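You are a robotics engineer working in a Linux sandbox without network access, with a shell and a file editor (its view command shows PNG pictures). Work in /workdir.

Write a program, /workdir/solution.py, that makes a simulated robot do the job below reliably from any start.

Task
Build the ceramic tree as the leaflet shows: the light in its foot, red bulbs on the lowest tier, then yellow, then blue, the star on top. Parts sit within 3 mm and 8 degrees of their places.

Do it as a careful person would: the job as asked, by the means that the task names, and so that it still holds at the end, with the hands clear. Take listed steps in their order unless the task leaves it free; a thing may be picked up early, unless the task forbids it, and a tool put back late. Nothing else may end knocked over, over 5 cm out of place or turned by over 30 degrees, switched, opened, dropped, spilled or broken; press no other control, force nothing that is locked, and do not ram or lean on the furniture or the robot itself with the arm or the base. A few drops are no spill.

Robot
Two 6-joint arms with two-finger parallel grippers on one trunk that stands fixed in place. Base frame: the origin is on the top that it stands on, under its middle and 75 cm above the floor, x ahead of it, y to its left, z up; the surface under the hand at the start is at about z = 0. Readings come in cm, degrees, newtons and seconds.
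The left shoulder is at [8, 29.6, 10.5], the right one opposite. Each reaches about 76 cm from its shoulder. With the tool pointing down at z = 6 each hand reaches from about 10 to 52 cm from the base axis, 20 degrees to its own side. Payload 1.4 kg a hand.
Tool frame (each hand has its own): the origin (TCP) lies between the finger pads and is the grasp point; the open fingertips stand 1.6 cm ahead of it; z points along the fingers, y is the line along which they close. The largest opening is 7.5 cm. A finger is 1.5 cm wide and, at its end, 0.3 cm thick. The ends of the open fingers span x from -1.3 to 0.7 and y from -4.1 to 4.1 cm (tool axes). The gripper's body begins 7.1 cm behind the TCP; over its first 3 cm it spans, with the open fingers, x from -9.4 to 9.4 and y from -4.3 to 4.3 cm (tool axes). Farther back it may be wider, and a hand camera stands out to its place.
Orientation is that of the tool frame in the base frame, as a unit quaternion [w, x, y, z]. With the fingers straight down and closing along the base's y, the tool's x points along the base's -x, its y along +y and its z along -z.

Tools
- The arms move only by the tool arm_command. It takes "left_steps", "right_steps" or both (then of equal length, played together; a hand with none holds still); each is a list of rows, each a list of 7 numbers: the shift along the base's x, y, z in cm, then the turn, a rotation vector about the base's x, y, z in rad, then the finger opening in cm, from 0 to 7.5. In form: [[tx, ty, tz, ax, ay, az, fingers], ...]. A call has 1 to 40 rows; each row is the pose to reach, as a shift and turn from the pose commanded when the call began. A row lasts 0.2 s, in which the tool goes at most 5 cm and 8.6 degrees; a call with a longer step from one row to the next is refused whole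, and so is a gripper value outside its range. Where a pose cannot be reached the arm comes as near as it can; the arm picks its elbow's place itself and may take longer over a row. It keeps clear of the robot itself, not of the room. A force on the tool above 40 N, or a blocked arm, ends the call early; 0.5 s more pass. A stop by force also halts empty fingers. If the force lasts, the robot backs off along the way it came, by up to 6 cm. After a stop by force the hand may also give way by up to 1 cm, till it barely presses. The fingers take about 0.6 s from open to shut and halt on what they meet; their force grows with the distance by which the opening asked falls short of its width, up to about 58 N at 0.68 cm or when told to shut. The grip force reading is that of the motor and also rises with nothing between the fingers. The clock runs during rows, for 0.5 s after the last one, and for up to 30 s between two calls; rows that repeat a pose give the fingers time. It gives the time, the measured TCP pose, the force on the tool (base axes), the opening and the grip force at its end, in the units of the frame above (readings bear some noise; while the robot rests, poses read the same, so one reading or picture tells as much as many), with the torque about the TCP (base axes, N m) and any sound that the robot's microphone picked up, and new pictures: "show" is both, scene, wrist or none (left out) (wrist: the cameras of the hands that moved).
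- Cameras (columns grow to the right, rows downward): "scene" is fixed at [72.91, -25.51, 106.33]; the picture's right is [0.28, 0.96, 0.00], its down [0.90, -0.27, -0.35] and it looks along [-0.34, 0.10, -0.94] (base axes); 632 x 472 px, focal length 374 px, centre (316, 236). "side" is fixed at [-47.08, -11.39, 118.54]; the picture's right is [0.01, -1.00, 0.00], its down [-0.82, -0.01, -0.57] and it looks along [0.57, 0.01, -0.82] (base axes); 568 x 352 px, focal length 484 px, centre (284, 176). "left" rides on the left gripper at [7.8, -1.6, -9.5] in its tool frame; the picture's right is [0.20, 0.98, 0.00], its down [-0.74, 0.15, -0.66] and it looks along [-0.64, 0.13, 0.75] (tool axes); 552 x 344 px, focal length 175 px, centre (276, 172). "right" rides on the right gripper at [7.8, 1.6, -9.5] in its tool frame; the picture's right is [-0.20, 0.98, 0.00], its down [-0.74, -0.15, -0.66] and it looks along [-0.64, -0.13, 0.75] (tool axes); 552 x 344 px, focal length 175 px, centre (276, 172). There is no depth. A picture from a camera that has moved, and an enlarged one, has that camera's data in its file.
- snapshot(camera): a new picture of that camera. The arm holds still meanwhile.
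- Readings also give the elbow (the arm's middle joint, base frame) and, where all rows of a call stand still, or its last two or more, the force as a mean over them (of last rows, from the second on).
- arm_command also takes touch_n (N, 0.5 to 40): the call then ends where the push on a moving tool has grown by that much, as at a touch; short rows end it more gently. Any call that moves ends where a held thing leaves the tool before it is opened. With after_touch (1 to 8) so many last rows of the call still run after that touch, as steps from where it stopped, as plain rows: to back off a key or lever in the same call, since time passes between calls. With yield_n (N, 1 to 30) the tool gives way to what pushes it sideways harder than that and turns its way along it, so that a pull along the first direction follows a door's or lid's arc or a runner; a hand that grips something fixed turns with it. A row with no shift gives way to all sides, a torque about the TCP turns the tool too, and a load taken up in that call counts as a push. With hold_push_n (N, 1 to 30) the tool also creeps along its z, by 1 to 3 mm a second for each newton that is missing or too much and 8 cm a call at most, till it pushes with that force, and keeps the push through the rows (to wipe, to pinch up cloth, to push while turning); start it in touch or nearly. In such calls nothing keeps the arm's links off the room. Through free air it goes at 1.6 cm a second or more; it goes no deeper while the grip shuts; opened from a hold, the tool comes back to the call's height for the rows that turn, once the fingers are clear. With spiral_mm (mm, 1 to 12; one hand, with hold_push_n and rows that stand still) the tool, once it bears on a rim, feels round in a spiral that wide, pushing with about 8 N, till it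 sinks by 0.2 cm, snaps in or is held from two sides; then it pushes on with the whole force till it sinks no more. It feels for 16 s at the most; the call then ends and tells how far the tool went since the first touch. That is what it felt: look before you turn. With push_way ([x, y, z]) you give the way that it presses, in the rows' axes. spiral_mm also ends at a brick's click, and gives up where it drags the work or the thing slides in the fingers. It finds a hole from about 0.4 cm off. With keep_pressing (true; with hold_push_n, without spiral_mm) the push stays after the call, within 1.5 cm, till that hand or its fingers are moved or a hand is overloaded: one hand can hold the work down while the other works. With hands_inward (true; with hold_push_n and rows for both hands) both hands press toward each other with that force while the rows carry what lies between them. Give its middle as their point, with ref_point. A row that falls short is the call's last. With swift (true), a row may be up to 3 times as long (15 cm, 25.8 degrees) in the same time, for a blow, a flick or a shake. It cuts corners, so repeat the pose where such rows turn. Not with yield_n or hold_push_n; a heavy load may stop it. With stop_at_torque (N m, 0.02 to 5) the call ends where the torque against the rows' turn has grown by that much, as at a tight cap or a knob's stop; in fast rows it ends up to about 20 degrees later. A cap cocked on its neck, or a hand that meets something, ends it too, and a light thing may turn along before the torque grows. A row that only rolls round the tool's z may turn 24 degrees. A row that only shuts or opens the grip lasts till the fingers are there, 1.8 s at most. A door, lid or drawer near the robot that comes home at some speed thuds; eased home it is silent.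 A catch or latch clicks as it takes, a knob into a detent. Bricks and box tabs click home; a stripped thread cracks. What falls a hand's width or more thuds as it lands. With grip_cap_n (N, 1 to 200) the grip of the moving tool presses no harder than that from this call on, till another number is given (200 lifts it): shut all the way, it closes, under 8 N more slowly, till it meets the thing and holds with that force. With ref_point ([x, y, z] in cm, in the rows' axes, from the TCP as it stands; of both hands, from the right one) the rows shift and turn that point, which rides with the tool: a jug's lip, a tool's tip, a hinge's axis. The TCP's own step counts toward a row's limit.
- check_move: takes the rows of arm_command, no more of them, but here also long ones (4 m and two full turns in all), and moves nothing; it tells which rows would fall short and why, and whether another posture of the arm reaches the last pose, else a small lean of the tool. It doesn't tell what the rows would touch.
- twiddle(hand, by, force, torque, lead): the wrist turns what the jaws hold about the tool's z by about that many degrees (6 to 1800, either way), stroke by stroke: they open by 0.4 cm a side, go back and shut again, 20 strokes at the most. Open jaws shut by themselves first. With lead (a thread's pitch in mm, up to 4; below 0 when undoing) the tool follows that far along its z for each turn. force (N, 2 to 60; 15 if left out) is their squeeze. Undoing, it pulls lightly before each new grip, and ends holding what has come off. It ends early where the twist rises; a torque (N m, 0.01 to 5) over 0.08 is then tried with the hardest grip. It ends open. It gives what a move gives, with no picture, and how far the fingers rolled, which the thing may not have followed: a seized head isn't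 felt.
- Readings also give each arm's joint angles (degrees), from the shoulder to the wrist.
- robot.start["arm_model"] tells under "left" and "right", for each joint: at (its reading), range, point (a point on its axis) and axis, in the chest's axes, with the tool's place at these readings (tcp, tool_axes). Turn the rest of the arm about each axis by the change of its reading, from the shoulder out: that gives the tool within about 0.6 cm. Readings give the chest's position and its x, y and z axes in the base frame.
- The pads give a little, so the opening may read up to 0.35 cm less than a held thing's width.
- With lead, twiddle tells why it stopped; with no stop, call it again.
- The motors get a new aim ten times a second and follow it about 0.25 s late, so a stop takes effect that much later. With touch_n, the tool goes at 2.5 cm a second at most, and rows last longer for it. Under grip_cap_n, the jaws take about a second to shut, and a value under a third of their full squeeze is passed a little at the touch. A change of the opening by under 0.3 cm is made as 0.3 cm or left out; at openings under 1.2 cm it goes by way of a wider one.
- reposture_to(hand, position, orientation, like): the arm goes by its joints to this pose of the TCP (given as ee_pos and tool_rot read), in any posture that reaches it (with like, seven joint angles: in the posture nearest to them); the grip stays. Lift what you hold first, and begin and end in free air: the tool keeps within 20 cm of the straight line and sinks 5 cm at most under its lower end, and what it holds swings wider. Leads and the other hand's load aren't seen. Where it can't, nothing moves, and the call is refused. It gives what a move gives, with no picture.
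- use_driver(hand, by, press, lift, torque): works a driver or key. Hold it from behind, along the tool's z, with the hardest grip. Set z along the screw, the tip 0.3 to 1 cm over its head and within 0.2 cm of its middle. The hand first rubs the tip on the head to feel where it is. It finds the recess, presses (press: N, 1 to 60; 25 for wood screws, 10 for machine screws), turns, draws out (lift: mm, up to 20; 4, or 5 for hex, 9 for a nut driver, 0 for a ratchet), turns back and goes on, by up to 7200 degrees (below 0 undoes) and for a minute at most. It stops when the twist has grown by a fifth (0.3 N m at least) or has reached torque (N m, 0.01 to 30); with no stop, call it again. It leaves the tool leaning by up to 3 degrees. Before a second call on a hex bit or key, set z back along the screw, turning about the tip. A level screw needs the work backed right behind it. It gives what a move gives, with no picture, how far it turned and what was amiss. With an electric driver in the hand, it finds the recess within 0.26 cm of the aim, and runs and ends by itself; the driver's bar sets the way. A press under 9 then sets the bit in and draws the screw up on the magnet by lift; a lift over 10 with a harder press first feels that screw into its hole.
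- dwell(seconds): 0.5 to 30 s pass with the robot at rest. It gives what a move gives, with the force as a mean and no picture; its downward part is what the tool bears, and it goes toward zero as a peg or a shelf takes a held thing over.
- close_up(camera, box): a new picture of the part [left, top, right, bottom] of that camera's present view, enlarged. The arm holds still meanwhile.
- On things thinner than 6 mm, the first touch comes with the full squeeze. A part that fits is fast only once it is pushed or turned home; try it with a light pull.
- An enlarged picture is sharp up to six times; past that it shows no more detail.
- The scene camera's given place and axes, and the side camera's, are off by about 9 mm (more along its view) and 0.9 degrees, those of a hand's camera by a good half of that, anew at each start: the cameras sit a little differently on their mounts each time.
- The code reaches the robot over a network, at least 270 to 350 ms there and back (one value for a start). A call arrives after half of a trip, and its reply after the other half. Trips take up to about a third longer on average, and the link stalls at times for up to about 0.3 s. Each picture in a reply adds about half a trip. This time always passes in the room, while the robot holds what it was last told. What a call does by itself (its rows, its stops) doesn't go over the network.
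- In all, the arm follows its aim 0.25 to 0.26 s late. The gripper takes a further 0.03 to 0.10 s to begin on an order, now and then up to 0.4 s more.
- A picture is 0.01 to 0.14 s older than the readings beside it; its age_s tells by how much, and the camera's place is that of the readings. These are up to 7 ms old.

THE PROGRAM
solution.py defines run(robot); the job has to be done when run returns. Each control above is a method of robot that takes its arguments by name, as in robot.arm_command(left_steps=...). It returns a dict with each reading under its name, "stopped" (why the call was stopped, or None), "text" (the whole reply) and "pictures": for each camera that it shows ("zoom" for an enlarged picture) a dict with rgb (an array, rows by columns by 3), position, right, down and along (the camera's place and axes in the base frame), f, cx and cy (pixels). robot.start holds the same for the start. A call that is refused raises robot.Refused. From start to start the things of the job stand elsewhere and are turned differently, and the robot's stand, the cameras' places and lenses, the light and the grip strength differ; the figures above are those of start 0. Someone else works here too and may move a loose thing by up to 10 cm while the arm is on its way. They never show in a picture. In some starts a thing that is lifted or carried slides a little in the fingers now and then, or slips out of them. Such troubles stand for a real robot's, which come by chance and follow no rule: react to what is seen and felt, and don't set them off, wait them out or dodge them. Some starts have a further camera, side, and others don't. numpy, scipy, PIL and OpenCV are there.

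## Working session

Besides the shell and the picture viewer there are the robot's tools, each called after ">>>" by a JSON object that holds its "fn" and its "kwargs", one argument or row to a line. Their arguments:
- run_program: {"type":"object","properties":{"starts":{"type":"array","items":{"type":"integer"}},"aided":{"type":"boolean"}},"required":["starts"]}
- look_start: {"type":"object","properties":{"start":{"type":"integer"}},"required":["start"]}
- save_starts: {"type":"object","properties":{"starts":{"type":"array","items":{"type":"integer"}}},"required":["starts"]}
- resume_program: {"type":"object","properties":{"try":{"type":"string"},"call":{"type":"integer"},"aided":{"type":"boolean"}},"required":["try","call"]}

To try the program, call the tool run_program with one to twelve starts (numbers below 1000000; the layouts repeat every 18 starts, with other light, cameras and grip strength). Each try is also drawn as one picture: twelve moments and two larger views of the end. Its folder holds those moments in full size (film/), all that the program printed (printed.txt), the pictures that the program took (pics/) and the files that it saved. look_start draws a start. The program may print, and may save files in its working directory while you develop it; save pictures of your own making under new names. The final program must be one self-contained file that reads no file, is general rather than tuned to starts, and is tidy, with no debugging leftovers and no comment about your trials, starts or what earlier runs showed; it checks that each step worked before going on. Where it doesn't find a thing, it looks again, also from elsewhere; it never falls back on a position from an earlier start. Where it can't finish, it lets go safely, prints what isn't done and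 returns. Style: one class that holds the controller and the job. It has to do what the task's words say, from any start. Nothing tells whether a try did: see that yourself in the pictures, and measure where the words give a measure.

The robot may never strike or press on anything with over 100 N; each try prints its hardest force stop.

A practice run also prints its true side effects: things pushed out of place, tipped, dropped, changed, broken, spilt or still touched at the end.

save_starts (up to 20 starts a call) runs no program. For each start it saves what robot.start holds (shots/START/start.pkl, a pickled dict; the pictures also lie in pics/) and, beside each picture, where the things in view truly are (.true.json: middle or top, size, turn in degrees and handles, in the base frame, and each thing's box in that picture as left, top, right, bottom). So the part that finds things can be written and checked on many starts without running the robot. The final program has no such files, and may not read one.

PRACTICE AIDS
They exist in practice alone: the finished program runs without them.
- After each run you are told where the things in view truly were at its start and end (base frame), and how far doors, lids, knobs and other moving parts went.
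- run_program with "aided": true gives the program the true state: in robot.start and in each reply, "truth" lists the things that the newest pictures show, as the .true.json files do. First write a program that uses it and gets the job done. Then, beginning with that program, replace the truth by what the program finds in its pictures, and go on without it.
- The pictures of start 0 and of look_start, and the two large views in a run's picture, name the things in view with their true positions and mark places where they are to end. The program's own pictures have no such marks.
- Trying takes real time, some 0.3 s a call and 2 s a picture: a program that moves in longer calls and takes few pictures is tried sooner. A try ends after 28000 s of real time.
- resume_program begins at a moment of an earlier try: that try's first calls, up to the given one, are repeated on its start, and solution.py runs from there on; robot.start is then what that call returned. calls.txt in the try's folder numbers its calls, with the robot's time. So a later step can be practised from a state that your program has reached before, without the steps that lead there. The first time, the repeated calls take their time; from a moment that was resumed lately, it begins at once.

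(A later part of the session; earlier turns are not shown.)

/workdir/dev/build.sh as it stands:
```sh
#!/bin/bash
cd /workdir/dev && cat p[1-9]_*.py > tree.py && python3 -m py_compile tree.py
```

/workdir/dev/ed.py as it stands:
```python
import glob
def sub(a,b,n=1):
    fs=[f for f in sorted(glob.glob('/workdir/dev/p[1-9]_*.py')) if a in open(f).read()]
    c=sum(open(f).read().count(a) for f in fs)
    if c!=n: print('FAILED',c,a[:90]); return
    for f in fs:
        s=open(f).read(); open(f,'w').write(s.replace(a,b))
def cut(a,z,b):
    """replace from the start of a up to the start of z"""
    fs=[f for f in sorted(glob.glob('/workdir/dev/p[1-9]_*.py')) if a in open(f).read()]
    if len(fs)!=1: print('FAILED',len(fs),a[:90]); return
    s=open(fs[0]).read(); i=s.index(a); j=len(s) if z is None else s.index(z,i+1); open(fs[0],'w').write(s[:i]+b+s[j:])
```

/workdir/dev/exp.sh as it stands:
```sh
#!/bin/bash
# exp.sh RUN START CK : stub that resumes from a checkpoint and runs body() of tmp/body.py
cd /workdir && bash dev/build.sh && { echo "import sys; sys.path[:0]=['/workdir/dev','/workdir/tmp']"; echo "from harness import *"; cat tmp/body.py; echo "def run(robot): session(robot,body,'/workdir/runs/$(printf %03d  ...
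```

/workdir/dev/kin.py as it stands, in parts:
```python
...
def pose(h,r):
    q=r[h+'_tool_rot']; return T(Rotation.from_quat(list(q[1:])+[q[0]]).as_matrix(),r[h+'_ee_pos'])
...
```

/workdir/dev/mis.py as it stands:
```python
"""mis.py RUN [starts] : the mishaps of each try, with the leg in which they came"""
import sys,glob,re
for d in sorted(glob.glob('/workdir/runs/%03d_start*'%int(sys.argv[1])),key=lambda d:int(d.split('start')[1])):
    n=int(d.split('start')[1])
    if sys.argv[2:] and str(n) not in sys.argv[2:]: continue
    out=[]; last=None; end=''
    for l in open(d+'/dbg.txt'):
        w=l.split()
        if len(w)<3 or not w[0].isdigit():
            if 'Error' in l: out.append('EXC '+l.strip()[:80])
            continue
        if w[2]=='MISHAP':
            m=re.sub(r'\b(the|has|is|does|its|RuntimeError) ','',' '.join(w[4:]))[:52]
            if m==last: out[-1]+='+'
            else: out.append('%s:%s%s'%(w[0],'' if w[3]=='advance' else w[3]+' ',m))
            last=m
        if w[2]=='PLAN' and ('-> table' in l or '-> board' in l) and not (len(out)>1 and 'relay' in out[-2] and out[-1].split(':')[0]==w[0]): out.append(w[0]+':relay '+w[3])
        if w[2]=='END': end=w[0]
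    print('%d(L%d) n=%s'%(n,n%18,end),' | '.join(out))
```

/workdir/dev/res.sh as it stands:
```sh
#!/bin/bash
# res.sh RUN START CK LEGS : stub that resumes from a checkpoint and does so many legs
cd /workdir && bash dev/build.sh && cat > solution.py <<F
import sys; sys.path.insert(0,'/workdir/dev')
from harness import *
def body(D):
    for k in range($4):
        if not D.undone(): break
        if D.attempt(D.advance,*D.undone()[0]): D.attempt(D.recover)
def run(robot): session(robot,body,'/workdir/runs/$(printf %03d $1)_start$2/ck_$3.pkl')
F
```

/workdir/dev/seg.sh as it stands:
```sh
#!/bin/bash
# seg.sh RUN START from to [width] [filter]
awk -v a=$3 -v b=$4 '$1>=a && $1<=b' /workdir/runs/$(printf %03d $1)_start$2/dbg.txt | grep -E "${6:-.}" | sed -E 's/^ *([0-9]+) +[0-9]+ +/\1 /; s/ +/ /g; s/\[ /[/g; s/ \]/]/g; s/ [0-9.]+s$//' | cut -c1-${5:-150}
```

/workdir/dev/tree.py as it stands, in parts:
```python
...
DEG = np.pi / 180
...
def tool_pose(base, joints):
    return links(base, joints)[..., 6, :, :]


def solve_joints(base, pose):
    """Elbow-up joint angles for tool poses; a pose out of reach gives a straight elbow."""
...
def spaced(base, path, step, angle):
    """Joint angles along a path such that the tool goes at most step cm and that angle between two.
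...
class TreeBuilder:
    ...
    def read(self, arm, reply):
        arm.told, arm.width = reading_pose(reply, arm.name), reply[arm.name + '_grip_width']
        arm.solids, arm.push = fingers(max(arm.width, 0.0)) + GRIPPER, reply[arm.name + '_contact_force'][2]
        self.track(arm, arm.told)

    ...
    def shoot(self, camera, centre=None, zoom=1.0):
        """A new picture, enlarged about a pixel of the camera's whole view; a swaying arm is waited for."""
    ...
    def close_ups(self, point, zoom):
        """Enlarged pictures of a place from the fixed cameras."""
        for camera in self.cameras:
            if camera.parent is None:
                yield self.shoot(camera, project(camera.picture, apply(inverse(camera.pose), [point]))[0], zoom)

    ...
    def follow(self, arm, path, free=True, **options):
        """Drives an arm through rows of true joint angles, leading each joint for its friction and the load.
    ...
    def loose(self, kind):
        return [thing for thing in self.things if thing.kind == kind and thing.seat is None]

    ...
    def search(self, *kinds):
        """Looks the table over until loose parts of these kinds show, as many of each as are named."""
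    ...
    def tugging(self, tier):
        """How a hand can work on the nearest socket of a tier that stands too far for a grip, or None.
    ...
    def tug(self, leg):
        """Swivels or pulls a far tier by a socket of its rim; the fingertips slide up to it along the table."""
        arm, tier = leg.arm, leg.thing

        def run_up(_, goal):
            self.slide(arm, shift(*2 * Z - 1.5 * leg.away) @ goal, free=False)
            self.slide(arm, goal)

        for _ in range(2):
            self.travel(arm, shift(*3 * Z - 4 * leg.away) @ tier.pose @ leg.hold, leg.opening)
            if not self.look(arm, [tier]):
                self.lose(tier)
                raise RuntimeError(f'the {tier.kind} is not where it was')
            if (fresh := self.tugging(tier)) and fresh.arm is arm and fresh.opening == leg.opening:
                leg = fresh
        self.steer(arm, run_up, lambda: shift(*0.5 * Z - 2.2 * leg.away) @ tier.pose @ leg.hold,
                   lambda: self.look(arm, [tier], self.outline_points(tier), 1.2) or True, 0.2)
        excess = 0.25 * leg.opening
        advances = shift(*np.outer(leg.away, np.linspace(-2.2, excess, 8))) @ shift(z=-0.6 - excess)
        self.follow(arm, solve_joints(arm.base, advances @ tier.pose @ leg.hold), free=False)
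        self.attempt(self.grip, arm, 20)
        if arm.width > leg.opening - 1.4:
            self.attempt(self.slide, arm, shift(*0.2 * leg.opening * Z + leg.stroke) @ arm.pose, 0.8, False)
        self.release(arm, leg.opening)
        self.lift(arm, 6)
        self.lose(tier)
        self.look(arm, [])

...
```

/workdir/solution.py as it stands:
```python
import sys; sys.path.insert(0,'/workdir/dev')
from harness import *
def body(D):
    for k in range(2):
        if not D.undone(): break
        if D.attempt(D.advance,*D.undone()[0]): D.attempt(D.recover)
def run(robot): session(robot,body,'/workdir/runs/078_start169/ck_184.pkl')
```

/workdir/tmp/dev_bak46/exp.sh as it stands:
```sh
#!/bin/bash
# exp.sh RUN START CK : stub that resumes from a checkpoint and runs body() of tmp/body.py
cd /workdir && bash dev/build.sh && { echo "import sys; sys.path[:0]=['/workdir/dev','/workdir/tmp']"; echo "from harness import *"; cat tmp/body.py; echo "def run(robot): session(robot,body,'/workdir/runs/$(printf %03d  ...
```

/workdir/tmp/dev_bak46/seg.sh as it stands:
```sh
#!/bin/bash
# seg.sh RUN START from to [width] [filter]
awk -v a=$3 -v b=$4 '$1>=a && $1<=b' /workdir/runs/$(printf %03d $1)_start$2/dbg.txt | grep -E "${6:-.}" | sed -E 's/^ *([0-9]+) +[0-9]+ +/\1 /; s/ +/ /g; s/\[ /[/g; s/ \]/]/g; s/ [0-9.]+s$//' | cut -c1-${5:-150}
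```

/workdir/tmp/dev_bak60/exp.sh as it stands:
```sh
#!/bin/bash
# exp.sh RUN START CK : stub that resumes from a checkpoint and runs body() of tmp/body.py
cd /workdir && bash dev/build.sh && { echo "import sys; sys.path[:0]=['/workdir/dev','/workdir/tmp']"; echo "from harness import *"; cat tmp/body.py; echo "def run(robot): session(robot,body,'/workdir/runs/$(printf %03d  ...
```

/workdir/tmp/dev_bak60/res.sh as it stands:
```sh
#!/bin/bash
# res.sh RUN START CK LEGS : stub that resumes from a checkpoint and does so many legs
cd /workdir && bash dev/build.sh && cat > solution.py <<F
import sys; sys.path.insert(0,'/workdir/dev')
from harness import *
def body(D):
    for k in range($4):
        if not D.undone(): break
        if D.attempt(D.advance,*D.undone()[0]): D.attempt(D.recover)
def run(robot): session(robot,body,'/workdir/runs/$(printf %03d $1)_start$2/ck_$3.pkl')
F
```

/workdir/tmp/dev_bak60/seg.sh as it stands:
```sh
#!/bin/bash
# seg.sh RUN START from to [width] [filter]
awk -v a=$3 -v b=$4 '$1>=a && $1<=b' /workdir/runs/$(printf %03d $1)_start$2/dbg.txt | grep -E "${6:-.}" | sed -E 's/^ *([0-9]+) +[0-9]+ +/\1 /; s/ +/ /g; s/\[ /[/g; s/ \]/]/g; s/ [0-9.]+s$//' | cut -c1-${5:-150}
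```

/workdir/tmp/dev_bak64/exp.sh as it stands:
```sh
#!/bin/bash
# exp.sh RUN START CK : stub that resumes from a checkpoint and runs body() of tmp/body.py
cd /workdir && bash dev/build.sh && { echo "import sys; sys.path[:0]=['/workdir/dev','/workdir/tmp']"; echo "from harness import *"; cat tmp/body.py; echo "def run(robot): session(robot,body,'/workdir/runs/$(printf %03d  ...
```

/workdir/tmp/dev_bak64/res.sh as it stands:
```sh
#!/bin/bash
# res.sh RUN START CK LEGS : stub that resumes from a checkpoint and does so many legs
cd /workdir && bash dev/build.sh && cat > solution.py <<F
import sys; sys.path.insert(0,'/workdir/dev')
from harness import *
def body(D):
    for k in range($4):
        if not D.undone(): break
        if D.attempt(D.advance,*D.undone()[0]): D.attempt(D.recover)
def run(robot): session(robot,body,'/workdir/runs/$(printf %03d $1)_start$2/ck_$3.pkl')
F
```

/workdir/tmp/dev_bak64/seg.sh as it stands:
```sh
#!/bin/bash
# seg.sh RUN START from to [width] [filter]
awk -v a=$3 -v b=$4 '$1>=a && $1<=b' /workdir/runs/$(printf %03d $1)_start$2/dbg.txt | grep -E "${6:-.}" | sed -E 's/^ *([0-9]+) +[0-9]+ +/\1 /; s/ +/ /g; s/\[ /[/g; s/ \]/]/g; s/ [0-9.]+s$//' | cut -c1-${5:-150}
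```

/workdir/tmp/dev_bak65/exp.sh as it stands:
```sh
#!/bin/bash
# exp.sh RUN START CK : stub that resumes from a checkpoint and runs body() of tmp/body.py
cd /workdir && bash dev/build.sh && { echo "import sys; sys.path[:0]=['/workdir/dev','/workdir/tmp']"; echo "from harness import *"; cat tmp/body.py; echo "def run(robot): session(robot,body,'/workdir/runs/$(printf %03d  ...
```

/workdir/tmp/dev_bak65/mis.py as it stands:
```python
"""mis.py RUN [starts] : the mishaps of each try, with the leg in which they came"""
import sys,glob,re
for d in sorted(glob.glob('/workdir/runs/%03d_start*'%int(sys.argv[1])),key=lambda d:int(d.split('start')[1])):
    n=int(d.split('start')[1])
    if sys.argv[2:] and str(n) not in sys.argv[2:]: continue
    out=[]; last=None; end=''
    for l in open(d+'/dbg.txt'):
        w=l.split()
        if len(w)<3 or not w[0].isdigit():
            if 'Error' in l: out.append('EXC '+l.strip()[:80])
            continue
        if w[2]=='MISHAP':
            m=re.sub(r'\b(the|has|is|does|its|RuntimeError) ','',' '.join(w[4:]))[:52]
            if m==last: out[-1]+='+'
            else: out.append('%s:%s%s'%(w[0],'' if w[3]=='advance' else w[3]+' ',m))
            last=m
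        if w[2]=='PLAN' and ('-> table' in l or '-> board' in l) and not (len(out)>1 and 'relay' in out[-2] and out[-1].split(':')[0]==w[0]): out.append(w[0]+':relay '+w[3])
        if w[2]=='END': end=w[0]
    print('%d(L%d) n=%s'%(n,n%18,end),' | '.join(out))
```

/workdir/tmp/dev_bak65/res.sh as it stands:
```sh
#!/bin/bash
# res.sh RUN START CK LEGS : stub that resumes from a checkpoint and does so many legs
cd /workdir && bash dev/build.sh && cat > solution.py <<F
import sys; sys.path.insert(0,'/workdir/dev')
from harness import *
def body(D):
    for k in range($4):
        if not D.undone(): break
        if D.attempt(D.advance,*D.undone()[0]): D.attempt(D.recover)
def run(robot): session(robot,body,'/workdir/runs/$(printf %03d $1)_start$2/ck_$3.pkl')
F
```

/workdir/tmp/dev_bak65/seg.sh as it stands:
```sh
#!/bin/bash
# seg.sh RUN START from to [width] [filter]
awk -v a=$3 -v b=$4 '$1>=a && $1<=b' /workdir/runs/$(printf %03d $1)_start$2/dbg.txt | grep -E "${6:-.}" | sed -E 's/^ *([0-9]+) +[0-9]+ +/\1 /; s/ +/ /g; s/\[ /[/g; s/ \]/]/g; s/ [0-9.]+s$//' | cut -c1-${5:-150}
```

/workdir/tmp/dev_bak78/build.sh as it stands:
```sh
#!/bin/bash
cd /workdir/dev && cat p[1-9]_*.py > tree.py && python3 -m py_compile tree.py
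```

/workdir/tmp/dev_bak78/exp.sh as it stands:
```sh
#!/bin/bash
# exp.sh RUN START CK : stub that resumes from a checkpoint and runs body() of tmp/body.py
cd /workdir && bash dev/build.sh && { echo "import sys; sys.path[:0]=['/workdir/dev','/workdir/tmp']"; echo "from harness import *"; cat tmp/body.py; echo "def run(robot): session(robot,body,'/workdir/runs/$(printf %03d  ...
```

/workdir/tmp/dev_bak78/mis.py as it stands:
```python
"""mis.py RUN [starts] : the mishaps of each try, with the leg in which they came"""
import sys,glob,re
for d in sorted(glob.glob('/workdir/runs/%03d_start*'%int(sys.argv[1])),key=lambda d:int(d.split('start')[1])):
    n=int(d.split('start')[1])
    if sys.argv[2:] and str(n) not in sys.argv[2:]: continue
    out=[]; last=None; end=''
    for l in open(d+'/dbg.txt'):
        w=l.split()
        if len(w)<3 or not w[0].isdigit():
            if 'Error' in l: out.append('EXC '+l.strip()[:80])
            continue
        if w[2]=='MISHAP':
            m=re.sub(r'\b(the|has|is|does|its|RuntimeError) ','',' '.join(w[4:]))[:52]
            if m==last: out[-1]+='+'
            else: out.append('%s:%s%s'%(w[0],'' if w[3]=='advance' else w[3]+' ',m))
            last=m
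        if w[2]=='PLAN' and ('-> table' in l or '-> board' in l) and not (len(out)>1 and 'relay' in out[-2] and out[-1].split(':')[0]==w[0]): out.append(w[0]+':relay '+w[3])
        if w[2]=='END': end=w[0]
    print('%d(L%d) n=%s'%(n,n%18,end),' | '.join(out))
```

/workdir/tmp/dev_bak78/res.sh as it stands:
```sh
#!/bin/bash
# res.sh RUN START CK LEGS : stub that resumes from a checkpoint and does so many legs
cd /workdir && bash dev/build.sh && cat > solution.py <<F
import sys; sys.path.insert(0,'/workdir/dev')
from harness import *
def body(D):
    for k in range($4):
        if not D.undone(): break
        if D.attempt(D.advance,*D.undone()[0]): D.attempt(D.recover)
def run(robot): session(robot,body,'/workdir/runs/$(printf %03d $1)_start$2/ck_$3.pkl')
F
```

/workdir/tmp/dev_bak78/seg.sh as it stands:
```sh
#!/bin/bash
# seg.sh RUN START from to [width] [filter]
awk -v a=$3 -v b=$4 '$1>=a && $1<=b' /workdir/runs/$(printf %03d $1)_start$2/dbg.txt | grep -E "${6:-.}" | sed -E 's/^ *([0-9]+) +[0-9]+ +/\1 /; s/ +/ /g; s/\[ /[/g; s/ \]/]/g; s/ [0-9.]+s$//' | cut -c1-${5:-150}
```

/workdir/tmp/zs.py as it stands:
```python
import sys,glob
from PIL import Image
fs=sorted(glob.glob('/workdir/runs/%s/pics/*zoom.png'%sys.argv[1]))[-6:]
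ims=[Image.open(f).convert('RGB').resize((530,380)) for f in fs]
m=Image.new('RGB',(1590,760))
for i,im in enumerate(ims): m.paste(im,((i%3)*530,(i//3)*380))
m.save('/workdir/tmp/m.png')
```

>>> {"fn": "resume_program", "kwargs": {
  "try": "078_start169",
  "call": 184
}}

```text
start 169: the program ran to its end; ended at 414 s after 70 calls; force stops 0; side effects: none; picture: runs/081_start169/film.png
truly, at the start (base frame, cm): tree foot middle [40.8, -19.0, 2.8], turned -49.0 degrees; battery light middle [50.9, -36.8, 1.3], turned 24.0 degrees; large tree tier middle [59.1, -46.4, 3.0], turned 136.0 degrees; red peg bulb middle [28.3, -29.9, 1.9], turned -18.0 degrees; red peg bulb middle [43.6, -0.8, 1.9], turned 104.0 degrees; red peg bulb middle [4.7, -7.6, 1.9], turned -27.0 degrees; red peg bulb middle [45.6, -8.9, 1.9], turned 126.0 degrees; medium tree tier middle [58.0, -24.0, 2.8], turned -45.0 degrees; yellow peg bulb middle [38.2, 3.8, 1.9], turned -95.0 degrees; yellow peg bulb middle [14.8, -29.4, 1.9], turned -110.0 degrees; yellow peg bulb middle [32.1, -36.2, 1.9], turned 27.0 degrees; yellow peg bulb middle [34.7, -3.4, 1.9], turned -125.0 degrees; small tree tier middle [16.2, 8.9, 2.6], turned 17.0 degrees; blue peg bulb middle [29.3, -21.9, 1.9], turned 173.0 degrees; blue peg bulb middle [45.4, -29.1, 1.9], turned 76.0 degrees; blue peg bulb middle [24.6, 5.1, 1.9], turned -121.0 degrees
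truly, at the end (base frame, cm): tree foot middle [40.8, -19.0, 2.8], turned -49.0 degrees; battery light middle [40.8, -19.1, 5.7], turned 50.0 degrees; large tree tier middle [40.8, -18.9, 7.0], turned -140.0 degrees; red peg bulb middle [33.7, -18.3, 6.6], turned -52.0 degrees; red peg bulb middle [40.2, -26.0, 6.6], turned 144.0 degrees; red peg bulb middle [41.3, -11.8, 6.6], turned 152.0 degrees; medium tree tier middle [40.8, -19.0, 11.2], turned -49.0 degrees; yellow peg bulb middle [36.4, -22.8, 11.0], turned -114.0 degrees; yellow peg bulb middle [14.8, -29.4, 1.9], turned -110.0 degrees; yellow peg bulb middle [32.1, -36.2, 1.9], turned 27.0 degrees; yellow peg bulb middle [34.7, -3.4, 1.9], turned -125.0 degrees; small tree tier middle [16.2, 8.9, 2.6], turned 17.0 degrees; blue peg bulb middle [29.3, -21.9, 1.9], turned 173.0 degrees; blue peg bulb middle [45.4, -29.1, 1.9], turned 76.0 degrees; blue peg bulb middle [24.6, 5.1, 1.9], turned -121.0 degrees; blue peg bulb middle [49.4, -30.7, 1.9], turned -125.0 degrees
```

```bash
cd /workdir; bash dev/seg.sh 81 169 184 235 150; python3 dev/mis.py 81 | cut -c1-200
```

```text
184 PLAN medium tier [58.4 -24.4 -0.] right tilt 30 cost 4.1 -> large tier 0 [41.2 -19.1 8.4]
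185 route right [58. -24.4 11.5] [3. 54. 31. 73. -19. -38.] miss [-0.19 0.17 -0.23]
186 pic right f174 medium:0.89/3 large:0.82/0 red:1.00/0
187 slide [0.3 -0.32 -4.11] miss [0.08 0. -0.14] F [3. -0. 1.] w 4.36
188 pic right f296 medium:0.88/1
189 alight [-0.04 -0.08 -1.23] miss [0.05 0.03 0.1] F [2. 0. 0.] w 4.36
190 pic right f296 medium:0.90/1
191 grip -> 2.75 33.8
192 slide [0. 0. 6.] miss [0.28 -0.07 0.8] F [-2. 1. -2.] w 2.73
193 pic right f296 medium:0.93/2
194 route right [58.2 -24.5 10.] [3. 55. 32. 72. -18. -38.] miss [-0.05 0.02 -0.31]
195 slide [0.05 -0.02 -3.24] miss [-0.03 -0.14 -0.3] F [2. -0. -1.] w 2.73
196 pic right f297 medium:0.89/0
196 REL aligned [-0.1 -0.19 0.16] tilt [0.34 -0.39] yaw -0.1 sd [0.53 0.45 0.16] host [0. 0. 0.] ht 0.0
197 slide [-0. 0. -0.66] miss [-0.03 0.03 0.58] F [2. 0. 1.] w 2.73
197 REL down [-0.06 -0.15 0.09] tilt [-0.12 -0.02] yaw -0.1 sd [0.53 0.45 0.17] host [0. 0. 0.] ht 0.0
198 release -> 4.33 [0.05 0.01 -0.05]
199 slide [-0. 0. 3.3] miss [0.12 -0. 0.43] F [-4. -1. -1.] w 4.33
200 pic right f273 medium:0.91/0
200 REL released [0.01 -0.02 0.03] tilt [-0.26 -0.07] yaw -0.1 sd [0.14 0.14 0.16] host [0. 0. 0.] ht 0.0
200 MISHAP REGRIP medium tier
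201 route right [58.3 -24.6 11.5] [2. 55. 29. 74. -19. -38.] miss [0.06 -0. -0.24]
202 pic right f174 medium:0.85/0 red:1.00/0
203 slide [-0.07 -0. -4.24] miss [-0.14 -0.06 -0.55] F [2. -0. 1.] w 4.33
204 pic right f305 medium:0.88/1
205 slide [0.08 0.06 0.54] miss [-0.03 -0.07 -0.33] F [1. -0. 0.] w 4.33
206 pic right f302 medium:0.89/0
207 alight [0.03 0.07 -1.11] miss [0.12 -0.03 0.26] F [3. -0. 1.] w 4.33
208 pic right f294 medium:0.90/0
209 alight [-0.13 0.01 -0.23] miss [-0.19 0.03 0.22] F [2. -1. 0.] w 4.33
210 pic right f305 medium:0.88/0
211 alight [0.19 -0.01 -0.21] miss [0.1 -0.01 0.38] F [2. 0. 1.] w 4.33
212 pic right f294 medium:0.90/0
213 alight [-0.11 0.04 -0.36] miss [-0.03 0.02 -0.04] F [3. -1. 2.] w 4.33
214 pic right f298 medium:0.90/0
215 grip -> 2.77 33.7
216 slide [0. -0. 6.] miss [0.09 0.01 0.43] F [-1. -0. -2.] w 2.77
217 pic right f300 medium:0.92/0
217 SUNK medium tier -0.06
217 SUNK medium tier -0.06
218 route right [30.9 -13.4 19.3] [31. -9. 100. 60. -6. -8.] miss [-0.05 -0.03 -0.32]
219 pic right f230 large:0.82/1 medium:0.91/2 foot:1.00/0 tip:1.00/1 red:1.00/0 red:1.00/0 blue:1.00/0 blue:1.00/0 blue:1.00/0 board:0.90/1
220 route right [41. -18.9 20.3] [14. 8. 81. 64. -13. -23.] miss [0.01 0.24 0.2]
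221 pic right f231 medium:0.89/0 large:0.87/0 tip:0.85/1 yellow:1.00/0 yellow:1.00/0 blue:1.00/0
222 alight [0.05 -0.27 -3.79] miss [0.07 -0.08 -0.18] F [1. 1. -1.] w 2.75
223 pic right f299 medium:0.95/0 large:0.83/0 tip:0.96/0 yellow:1.00/0 yellow:1.00/0 red:1.00/0 blue:0.96/0 blue:1.00/0
224 alight [-0.04 0.09 0.18] miss [0.04 -0.06 0.] F [1. 1. -1.] w 2.75
225 pic right f299 medium:0.97/0 large:0.83/0 tip:0.96/0 yellow:1.00/0 yellow:1.00/0 red:1.00/0 blue:1.00/0 blue:1.00/0
226 alight [-0.02 0.12 0.02] miss [0.07 -0.06 -0.15] F [1. -0. -1.] w 2.75
227 pic right f299 medium:0.96/0 large:0.83/0 tip:1.00/0 yellow:1.00/0 yellow:1.00/0 red:1.00/0 blue:0.96/0 blue:1.00/0
227 REL aligned [0.03 -0.06 1.89] tilt [-0.02 -0.15] yaw -0.1 sd [0.04 0.03 0.04] host [41.21 -18.94 4.] ht 0.0
228 slide [0. -0. -2.09] miss [-0.03 -0. 0.21] F [0. -1. 2.] w 2.75
228 REL down [0.06 -0.05 0.01] tilt [-0.45 0.13] yaw 0.0 sd [0.09 0.08 0.1] host [41.21 -18.94 4.] ht 0.0
229 release -> 4.33 [0.01 0.05 -0.11]
230 slide [0. -0. 3.3] miss [0.02 0.02 -0.03] F [-2. -1. -1.] w 4.33
231 pic right f263 medium:0.89/0 large:0.79/0 tip:0.97/1 yellow:1.00/0 yellow:1.00/0 red:1.00/0 blue:1.00/0 blue:1.00/0
231 REL released [0.01 -0.04 -0.01] tilt [-0.14 -0.11] yaw -0.0 sd [0.07 0.03 0.08] host [41.21 -18.94 4.] ht 0.0
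231 PLAN yellow bulb [38.7 3.9 -0.] right tilt 22 cost 3.2 -> medium tier 2 [36.8 -22.7 9.1]
232 route right [38.6 3.7 9.1] [45. 34. 69. 54. -0. 0.] miss [-0.02 -0.05 0.1]
233 pic right f174 yellow:1.00/1 !tip:0.61/1
234 slide [0.07 -0.01 -3.85] miss [-0.03 0.09 -0.09] F [1. -1. -1.] w 2.71
235 pic right f699 yellow:1.00/0
169(L7) n=254 200:REGRIP medium tier
```

```bash
cd /workdir; bash dev/res.sh 78 294 129 5; tail -1 solution.py
```

```text
def run(robot): session(robot,body,'/workdir/runs/078_start294/ck_129.pkl')
```

>>> {"fn": "resume_program", "kwargs": {
  "try": "078_start294",
  "call": 129
}}

```text
start 294: the program ran to its end; ended at 311 s after 49 calls; force stops 0; side effects: none; picture: runs/082_start294/film.png
truly, at the start (base frame, cm): tree foot middle [53.1, -1.0, 2.8], turned -3.0 degrees; battery light middle [59.9, -12.9, 1.3], turned 119.0 degrees; large tree tier middle [80.0, -9.6, 3.0], turned 14.0 degrees; red peg bulb middle [9.3, -7.4, 1.9], turned 73.0 degrees; red peg bulb middle [31.3, 12.0, 1.9], turned -124.0 degrees; red peg bulb middle [9.8, 15.5, 1.9], turned 26.0 degrees; red peg bulb middle [25.8, 24.5, 1.9], turned -60.0 degrees; medium tree tier middle [69.1, 13.0, 2.8], turned -8.0 degrees; yellow peg bulb middle [31.9, 18.4, 1.9], turned -119.0 degrees; yellow peg bulb middle [65.6, -0.6, 1.9], turned -155.0 degrees; yellow peg bulb middle [29.1, -5.8, 1.9], turned 104.0 degrees; yellow peg bulb middle [16.1, 13.2, 1.9], turned -24.0 degrees; small tree tier middle [28.8, -12.8, 2.6], turned 92.0 degrees; blue peg bulb middle [49.6, -15.5, 1.9], turned -127.0 degrees; blue peg bulb middle [58.2, 8.9, 1.9], turned 84.0 degrees; blue peg bulb middle [26.3, 16.9, 1.9], turned -166.0 degrees
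truly, at the end (base frame, cm): tree foot middle [41.0, -19.8, 2.8], turned 91.0 degrees; large tree tier middle [53.2, -7.7, 3.0], turned 90.0 degrees; red peg bulb middle [9.3, -7.4, 1.9], turned 73.0 degrees; red peg bulb middle [31.3, 12.0, 1.9], turned -124.0 degrees; red peg bulb middle [9.8, 15.5, 1.9], turned 26.0 degrees; red peg bulb middle [25.8, 24.5, 1.9], turned -60.0 degrees; medium tree tier middle [69.1, 13.0, 2.8], turned -8.0 degrees; yellow peg bulb middle [31.9, 18.4, 1.9], turned -119.0 degrees; yellow peg bulb middle [65.6, -0.6, 1.9], turned -155.0 degrees; yellow peg bulb middle [29.1, -5.8, 1.9], turned 104.0 degrees; yellow peg bulb middle [16.1, 13.2, 1.9], turned -24.0 degrees; small tree tier middle [28.8, -12.8, 2.6], turned 92.0 degrees; blue peg bulb middle [37.0, 3.0, 2.6], turned -96.0 degrees; blue peg bulb middle [58.2, 8.9, 1.9], turned 84.0 degrees; blue peg bulb middle [26.3, 16.9, 1.9], turned -166.0 degrees; blue peg bulb middle [34.7, 11.5, 0.6], turned 1.0 degrees
```

```bash
cd /workdir; bash dev/seg.sh 82 294 129 180 130 "PLAN|tug|grip|slide|MISHAP|SUNK"
```

```text
132 PLAN tug large tier [79.12 -7.23 -0.] 2.4 [-10.84 -3.43 -0.] cost 3.9
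137 slide [0.23 0.05 -0.53] miss [-0.13 0.02 -0.15] F [-5. -1. 0.] w 2.41
138 slide [1.56 0.44 -1.85] miss [0.1 0.01 0.11] F [-4. -1. 0.] w 2.41
140 tug [2.58 0.89 -1.78] miss [1.12 0.33 4.51] F [-6. -3. 5.] w 2.41
141 grip -> 1.85 17.4
144 slide [-10.79 -3.42 0.48] miss [-0.18 -0.13 -1.12] F [4. 1. -1.] w 1.7
146 slide [0. 0. 6.] miss [-0.31 -0.03 -1.1] F [1. 1. -1.] w 2.41
150 PLAN large tier [69.2 -9.3 -0.] right tilt 52 cost 15.2 -> foot 0 [40. -20. 4.]
154 MISHAP advance RuntimeError the large tier cannot be gripped that way
155 slide [0. 0. -0.] miss [0.01 0.02 0.02] F [-3. -1. -1.] w 5.2
155 PLAN large tier [69.9 -8.9 0.] right tilt 60 cost 26.0 -> table None [52. -8. 0.]
159 slide [0.23 -0.07 -3.66] miss [-0.22 -0.33 -0.89] F [2. 0. 0.] w 5.2
161 slide [-0.52 -0.11 0.95] miss [0.01 -0.05 -0.13] F [3. 1. -0.] w 5.2
169 grip -> 3.58 34.6
170 slide [-0. 0. 6.] miss [0.26 -0.02 -0.05] F [-4. -2. -4.] w 3.58
171 SUNK large tier -0.03
173 slide [0.15 0. -3.7] miss [0.09 0.02 0.14] F [0. 0. -2.] w 3.58
175 slide [0. -0. -1.07] miss [0.18 0.06 0.43] F [2. -0. 1.] w 3.58
177 slide [-0. -0. 3.3] miss [0.03 0.04 -0.54] F [-0. -0. -0.] w 5.17
```

```bash
cd /workdir; bash dev/seg.sh 82 294 138 146 220; sed -n '1,400p' runs/082_start294/calls.txt | awk '$1>=138 && $1<=146' | cut -c1-420; grep -h "  tug " runs/078_start{419,437,312}/dbg.txt | cut -c1-100
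```

```text
138 slide [1.56 0.44 -1.85] miss [0.1 0.01 0.11] F [-4. -1. 0.] w 2.41
139 pic right f473 large:0.67/0
140 tug [2.58 0.89 -1.78] miss [1.12 0.33 4.51] F [-6. -3. 5.] w 2.41
141 grip -> 1.85 17.4
144 slide [-10.79 -3.42 0.48] miss [-0.18 -0.13 -1.12] F [4. 1. -1.] w 1.7
145 release -> 2.41 [-0.03 0.01 -0.15]
146 slide [0. 0. 6.] miss [-0.31 -0.03 -1.1] F [1. 1. -1.] w 2.41
138 228.3 s arm_command
139 228.6 s close_up
140 231.4 s arm_command
141 232.8 s arm_command
142 237.8 s arm_command
143 242.2 s arm_command
144 246.4 s arm_command
145 247.7 s arm_command
146 249.9 s arm_command
 116   231   tug [ 2.36  0.39 -0.81] miss [0.06 0.04 0.48] F [-4. -1.  0.] w 0.0
 138   286   tug [ 2.07  0.29 -1.31] miss [-0.07  0.08  0.47] F [-4. -1.  1.] w 0.0
 154   339   tug [ 2.75  0.28 -1.71] miss [0.21 0.15 1.12] F [-5. -1.  1.] w 2.39
 170   434   tug [ 2.86  0.32 -1.94] miss [0.41 0.15 1.32] F [-4. -1.  2.] w 2.44
 328   766   tug [ 2.03 -0.62 -1.4 ] miss [0.16 0.15 0.47] F [-4.  0.  0.] w 0.0
 344   805   tug [ 2.75 -0.69 -1.56] miss [ 0.42 -0.2   1.33] F [-4.  0.  0.] w 2.39
 364   867   tug [ 1.99 -0.55 -1.39] miss [-0.01  0.04  0.42] F [-4.  1.  0.] w 0.0
 383   921   tug [ 2.85 -0.78 -1.55] miss [ 0.43 -0.09  1.43] F [-6.  3.  3.] w 2.39
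 397   975   tug [ 2.71 -0.91 -1.83] miss [0.15 0.11 1.24] F [-6.  1.  1.] w 2.44
 112   216   tug [ 2.16  0.21 -1.07] miss [-0.11 -0.03  0.47] F [-3. -1. -0.] w 0.0
 143   283   tug [ 2.28  0.58 -0.87] miss [0.   0.08 0.44] F [-5. -1. -0.] w 0.0
 165   338   tug [ 2.57  0.37 -1.9 ] miss [0.26 0.25 1.06] F [-5. -0.  1.] w 2.4
 184   433   tug [ 2.71  0.38 -1.77] miss [-0.05  0.02  1.21] F [-3. -1.  3.] w 2.42
 339   751   tug [ 2.08 -0.7  -1.2 ] miss [0.19 0.12 0.55] F [-5.  1.  2.] w 0.0
 355   787   tug [ 2.51 -0.76 -1.73] miss [ 0.13 -0.08  1.17] F [-4.  2.  2.] w 2.4
 375   852   tug [ 2.56 -0.6  -1.94] miss [-0.01 -0.23  1.16] F [-5.  0.  2.] w 2.42
 116   235   tug [ 2.03  0.54 -1.11] miss [0.15 0.01 0.54] F [-4. -0.  1.] w 0.0
 132   287   tug [ 2.56  0.73 -1.82] miss [1.26 0.07 4.55] F [-6. -2.  5.] w 2.4
 151   329   tug [ 2.49  0.74 -1.76] miss [0.97 0.17 4.61] F [-4. -2.  5.] w 2.4
 168   373   tug [ 2.06  0.69 -1.15] miss [0.11 0.   0.52] F [-4. -1.  1.] w 0.03
 188   420   tug [ 2.53  0.97 -1.61] miss [0.98 0.08 4.7 ] F [-7. -2.  6.] w 2.4
```

```bash
cd /workdir; cat > tmp/body.py <<'E'
class Stop(Exception): pass
def body(D):
    D.search('large tier')
    tier=D.loose('large tier')[0]; leg=D.tugging(tier); arm=leg.arm
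    send=D.send
    def spy(arm,rows,**k):
        if sys._getframe(3).f_code.co_name=='tug' and sys._getframe(2).f_code.co_name=='follow':
            D.log('ADV from cmd',arm.command/DEG,'read',arm.reading/DEG)
            for r in rows: D.log('   row',r/DEG,tool_pose(arm.mount,r)[:3,3])
            send(arm,rows,**k)
            D.log('after',arm.reading/DEG,arm.told[:3,3],arm.pose[:3,3],D.robot.last['right_joint angles'],D.robot.last['text'][-300:])
            for v in D.close_ups(arm.pose[:3,3],5): pass
            D.shoot(arm.camera)
            D.read(arm,D.robot.dwell(seconds=1.0)); D.log('dwell',arm.reading/DEG,arm.pose[:3,3])
            for v in D.close_ups(arm.pose[:3,3],5): pass
            raise Stop
        send(arm,rows,**k)
    D.send=spy
    try: D.tug(leg)
    except Stop: pass
E
bash dev/exp.sh 78 294 129
```

```text
(no output)
```

>>> {"fn": "resume_program", "kwargs": {
  "try": "078_start294",
  "call": 129
}}

```text
start 294: the program ran to its end; ended at 249 s after 28 calls; force stops 0; side effects: none; picture: runs/083_start294/film.png
truly, at the start (base frame, cm): tree foot middle [53.1, -1.0, 2.8], turned -3.0 degrees; battery light middle [59.9, -12.9, 1.3], turned 119.0 degrees; large tree tier middle [80.0, -9.6, 3.0], turned 14.0 degrees; red peg bulb middle [9.3, -7.4, 1.9], turned 73.0 degrees; red peg bulb middle [31.3, 12.0, 1.9], turned -124.0 degrees; red peg bulb middle [9.8, 15.5, 1.9], turned 26.0 degrees; red peg bulb middle [25.8, 24.5, 1.9], turned -60.0 degrees; medium tree tier middle [69.1, 13.0, 2.8], turned -8.0 degrees; yellow peg bulb middle [31.9, 18.4, 1.9], turned -119.0 degrees; yellow peg bulb middle [65.6, -0.6, 1.9], turned -155.0 degrees; yellow peg bulb middle [29.1, -5.8, 1.9], turned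 104.0 degrees; yellow peg bulb middle [16.1, 13.2, 1.9], turned -24.0 degrees; small tree tier middle [28.8, -12.8, 2.6], turned 92.0 degrees; blue peg bulb middle [49.6, -15.5, 1.9], turned -127.0 degrees; blue peg bulb middle [58.2, 8.9, 1.9], turned 84.0 degrees; blue peg bulb middle [26.3, 16.9, 1.9], turned -166.0 degrees
truly, at the end (base frame, cm): tree foot middle [41.0, -19.8, 2.8], turned 91.0 degrees; battery light middle [40.9, -19.7, 5.7], turned 119.0 degrees; large tree tier middle [80.4, -6.9, 3.0], turned -6.0 degrees; red peg bulb middle [9.3, -7.4, 1.9], turned 73.0 degrees; red peg bulb middle [31.3, 12.0, 1.9], turned -124.0 degrees; red peg bulb middle [9.8, 15.5, 1.9], turned 26.0 degrees; red peg bulb middle [25.8, 24.5, 1.9], turned -60.0 degrees; medium tree tier middle [69.1, 13.0, 2.8], turned -8.0 degrees; yellow peg bulb middle [31.9, 18.4, 1.9], turned -119.0 degrees; yellow peg bulb middle [65.6, -0.6, 1.9], turned -155.0 degrees; yellow peg bulb middle [29.1, -5.8, 1.9], turned 104.0 degrees; yellow peg bulb middle [16.1, 13.2, 1.9], turned -24.0 degrees; small tree tier middle [28.8, -12.8, 2.6], turned 92.0 degrees; blue peg bulb middle [37.0, 3.0, 2.6], turned -96.0 degrees; blue peg bulb middle [58.2, 8.9, 1.9], turned 84.0 degrees; blue peg bulb middle [26.3, 16.9, 1.9], turned -166.0 degrees
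```

```bash
cd /workdir; grep -A28 "ADV from" runs/083_start294/dbg.txt | cut -c1-200; python3 tmp/zs.py 083_start294
```

```text
 148    36 ADV from cmd [14.64 59.66 51.32 10.72  2.7  21.28] read [14.43 59.34 51.62 11.15  2.49 21.55]
 148    36    row [14.67 60.46 54.12  8.08  2.85 21.85] [ 71.41 -12.04   2.35]
 148    36    row [14.69 61.84 51.45  9.36  2.87 21.86] [ 71.8  -11.92   2.35]
 148    36    row [14.71 63.32 48.58 10.75  2.88 21.88] [ 72.19 -11.8    2.35]
 148    36    row [14.73 64.92 45.46 12.27  2.9  21.89] [ 72.58 -11.67   2.34]
 148    36    row [14.75 66.69 41.99 13.97  2.91 21.9 ] [ 72.97 -11.55   2.34]
 148    36    row [14.76 68.7  38.03 15.92  2.93 21.91] [ 73.36 -11.43   2.34]
 148    36    row [14.78 71.11 33.26 18.29  2.94 21.92] [ 73.76 -11.31   2.34]
 148    36    row [14.8  74.36 26.77 21.54  2.95 21.93] [ 74.15 -11.18   2.34]
 149    39 after [14.57 70.11 29.41 17.28  2.68 21.68] [ 75.12 -11.16   6.84] [ 74.45 -11.54   4.89] [14.6, 70.2, 0.0, 29.3, 17.4, 92.7, 21.7] width: 2.41
right_grip_force: 0.1
right_joint angles: [14.6, 70.2, 0.0, 29.3, 17.4, 92.7, 21.7]
right_elbow: [31.99, -23.3, 19.5]
right joints allow a turn about the tool's z of: [90.0, -140.0]
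chest position: [-0.01, 0.0, 10.49]
chest axes: [[1.0, 0.0, 0.0001], [0.0, 1.0, 0.0], [-0.0001, 0.0, 1.0]]
 152    43   SWAY 4.01 deg 2.49 cm
 155    47 dwell [14.54 71.47 30.79 18.49  2.63 21.75] [ 73.62 -11.77   1.85]
 157    49     leaflet [53.37 22.91  0.02] yaw 89 tilt 0.2 seen 0 sd [1.43 0.54 0.47]
 157    49     small tier [ 27.65 -12.92  -0.  ] yaw 2 tilt 0.0 seen 13 sd [0.34 0.15 0.15]
 157    49     tip [44.06 14.34  0.01] yaw -6 tilt 0.0 seen 16 sd [0.47 0.23 0.15]
 157    49     star [24.07  3.    0.68] yaw 90 tilt 0.5 seen 10 sd [0.76 0.17 0.19]
 157    49     yellow bulb [28.06 -5.94 -0.  ] yaw 0 tilt 0.2 seen 10 sd [0.1  0.16 0.15]
 157    49     yellow bulb [14.92 13.28 -0.  ] yaw -0 tilt 0.1 seen 8 sd [0.1  0.23 0.2 ]
 157    49     yellow bulb [30.84 18.49  0.  ] yaw 0 tilt 0.1 seen 6 sd [0.1  0.25 0.16]
 157    49     red bulb [ 8.02 -7.42 -0.  ] yaw 0 tilt 0.1 seen 6 sd [0.1  0.17 0.21]
 157    49     red bulb [24.7  24.61  0.  ] yaw 0 tilt 0.1 seen 4 sd [0.1  0.29 0.18]
 157    49     red bulb [30.22 12.04  0.  ] yaw -0 tilt 0.1 seen 5 sd [0.1  0.22 0.16]
 157    49     red bulb [ 8.54 15.56 -0.  ] yaw -0 tilt 0.1 seen 6 sd [0.1  0.24 0.22]
```

View /workdir/tmp/m.png

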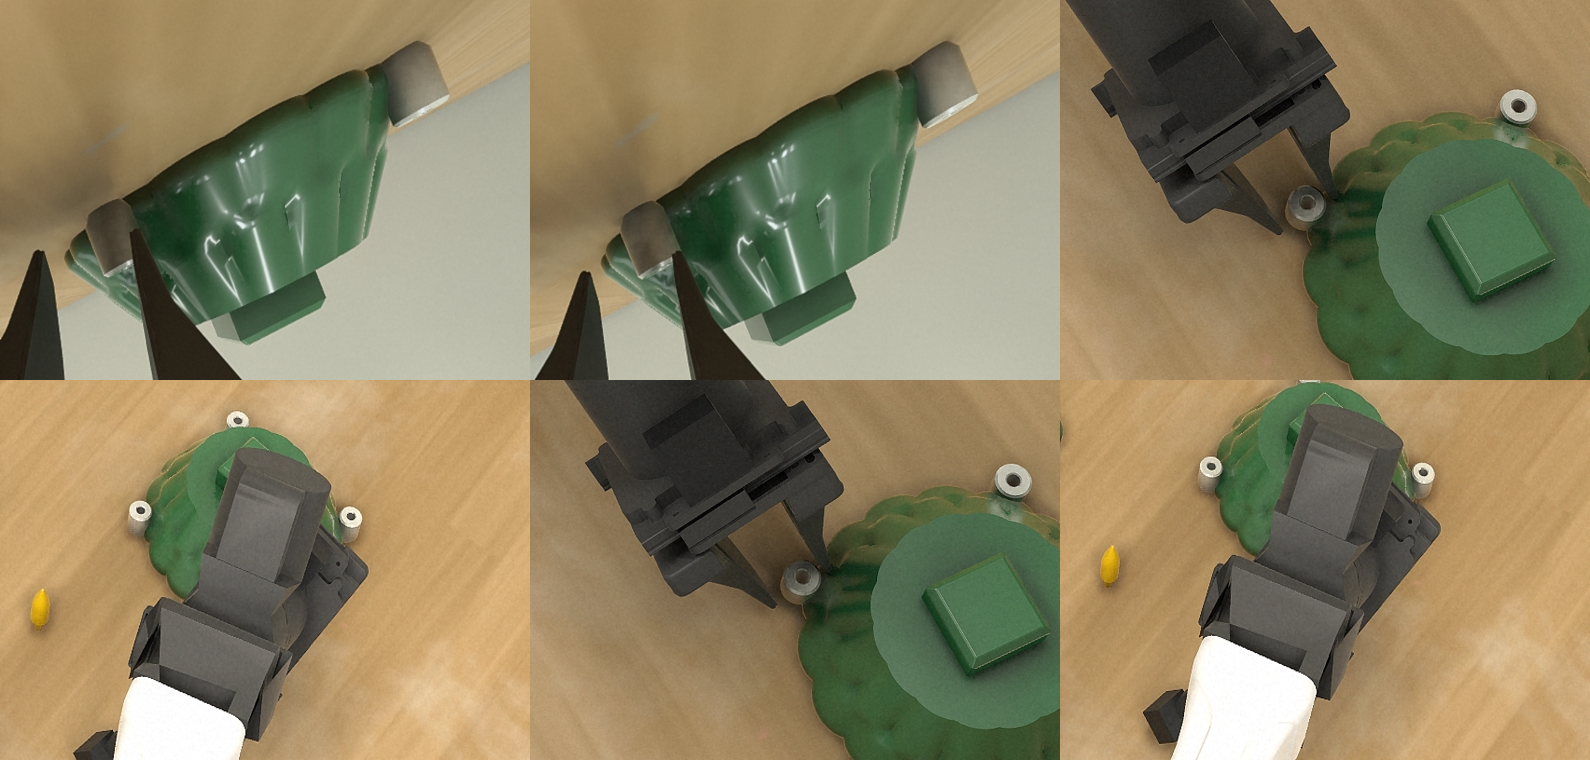

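```bash
cd /workdir; grep -n "def spaced" -A16 dev/p1_geom.py; grep -n "def give" -A16 dev/p1_geom.py; grep -n "JOINT_RANGE =" -A3 dev/p1_geom.py;  grep -n "JOINT_LAG\b.*=" dev/p1_geom.py
```

```text
146:def spaced(base, path, step, angle):
147-    """Joint angles along a path such that the tool goes at most step cm and that angle between two.
148-
149-    Long steps are eased in and out, and a nearly straight elbow slows them, lest the arm sway.
150-    """
151-    run = np.r_[0, np.cumsum(abs(np.diff(path, axis=0)).max(1) + 1e-9)]
152-    marks = np.linspace(0, run[-1], 20 + int(run[-1] / (2 * DEG)))
153-    joints = np.stack([np.interp(marks, run, column) for column in np.transpose(path)], 1)
154-    poses = tool_pose(base, joints)
155-    moves = inverse(poses[:-1]) @ poses[1:]
156-    effort = np.max([length(moves[:, :3, 3]) / step, Rotation.from_matrix(moves[:, :3, :3]).magnitude() / angle,
157-                     abs(np.diff(joints[:, 2])) / (step * min(2.5 * DEG, 0.06 * joints[:, 2].min()))], 0)
158-    effort, ramp = np.r_[0, np.cumsum(effort + 1e-9)], max(step / 1.2, 1)
159-    counts = 1 + np.arange(int(effort[-1] + ramp))
160-    pace = np.r_[0, np.cumsum(np.minimum(np.minimum(counts, counts[::-1]), ramp))]
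161-    marks = np.interp(pace / pace[-1] * effort[-1], effort, marks)
162-    return np.stack([np.interp(marks, run, column) for column in np.transpose(path)], 1)
134:def give(base, joints, weight):
135-    """The angles by which the joints' commands have to lead for the arm to bear a weight in newtons."""
136-    frames = links(base, joints)
137-    levers = [sign * np.cross(frames[..., k, :3, axis], frames[..., 6, :3, 3] - frames[..., k, :3, 3])[..., 2]
138-              for k, (axis, sign) in enumerate(JOINT_AXES)]
139-    return weight * np.stack(levers, -1) / STIFFNESS
140-
141-
142-def joint_margin(joints):
143-    return np.minimum(joints - JOINT_RANGE[0], JOINT_RANGE[1] - joints).min(-1)
144-
145-
146-def spaced(base, path, step, angle):
147-    """Joint angles along a path such that the tool goes at most step cm and that angle between two.
148-
149-    Long steps are eased in and out, and a nearly straight elbow slows them, lest the arm sway.
150-    """
90:JOINT_RANGE = np.array([[-145, -60, 27, -88, -88, -118], [145, 118, 160, 88, 88, 118]]) * DEG
91-JOINT_AXES = ((2, 1), (1, 1), (1, 1), (1, 1), (2, -1), (0, 1))
92-JOINT_LAG = np.array([0.2, 0.38, 0.46, 0.32, 0.27, 0.26]) * DEG
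93-STIFFNESS, MOST_GIVE = np.array([8000, 8000, 8000, 1000, 1000, 1000]), 7 * DEG
92:JOINT_LAG = np.array([0.2, 0.38, 0.46, 0.32, 0.27, 0.26]) * DEG
```

```bash
cd /workdir/dev; python3 - <<'E'
from ed import *
sub("""        self.follow(arm, solve_joints(arm.base, advances @ tier.pose @ leg.hold), free=False)
""","""        path = solve_joints(arm.base, advances @ tier.pose @ leg.hold)
        self.follow(arm, spaced(arm.base, path, 0.5, 6.5 * DEG), free=False)
""")
E
cd ..; bash dev/build.sh; cp runs/071_start293/solution.py solution.py; grep -n "advances" dev/tree.py
```

```text
1787:        advances = shift(*np.outer(leg.away, np.linspace(-2.2, excess, 8))) @ shift(z=-0.6 - excess)
1788:        path = solve_joints(arm.base, advances @ tier.pose @ leg.hold)
```

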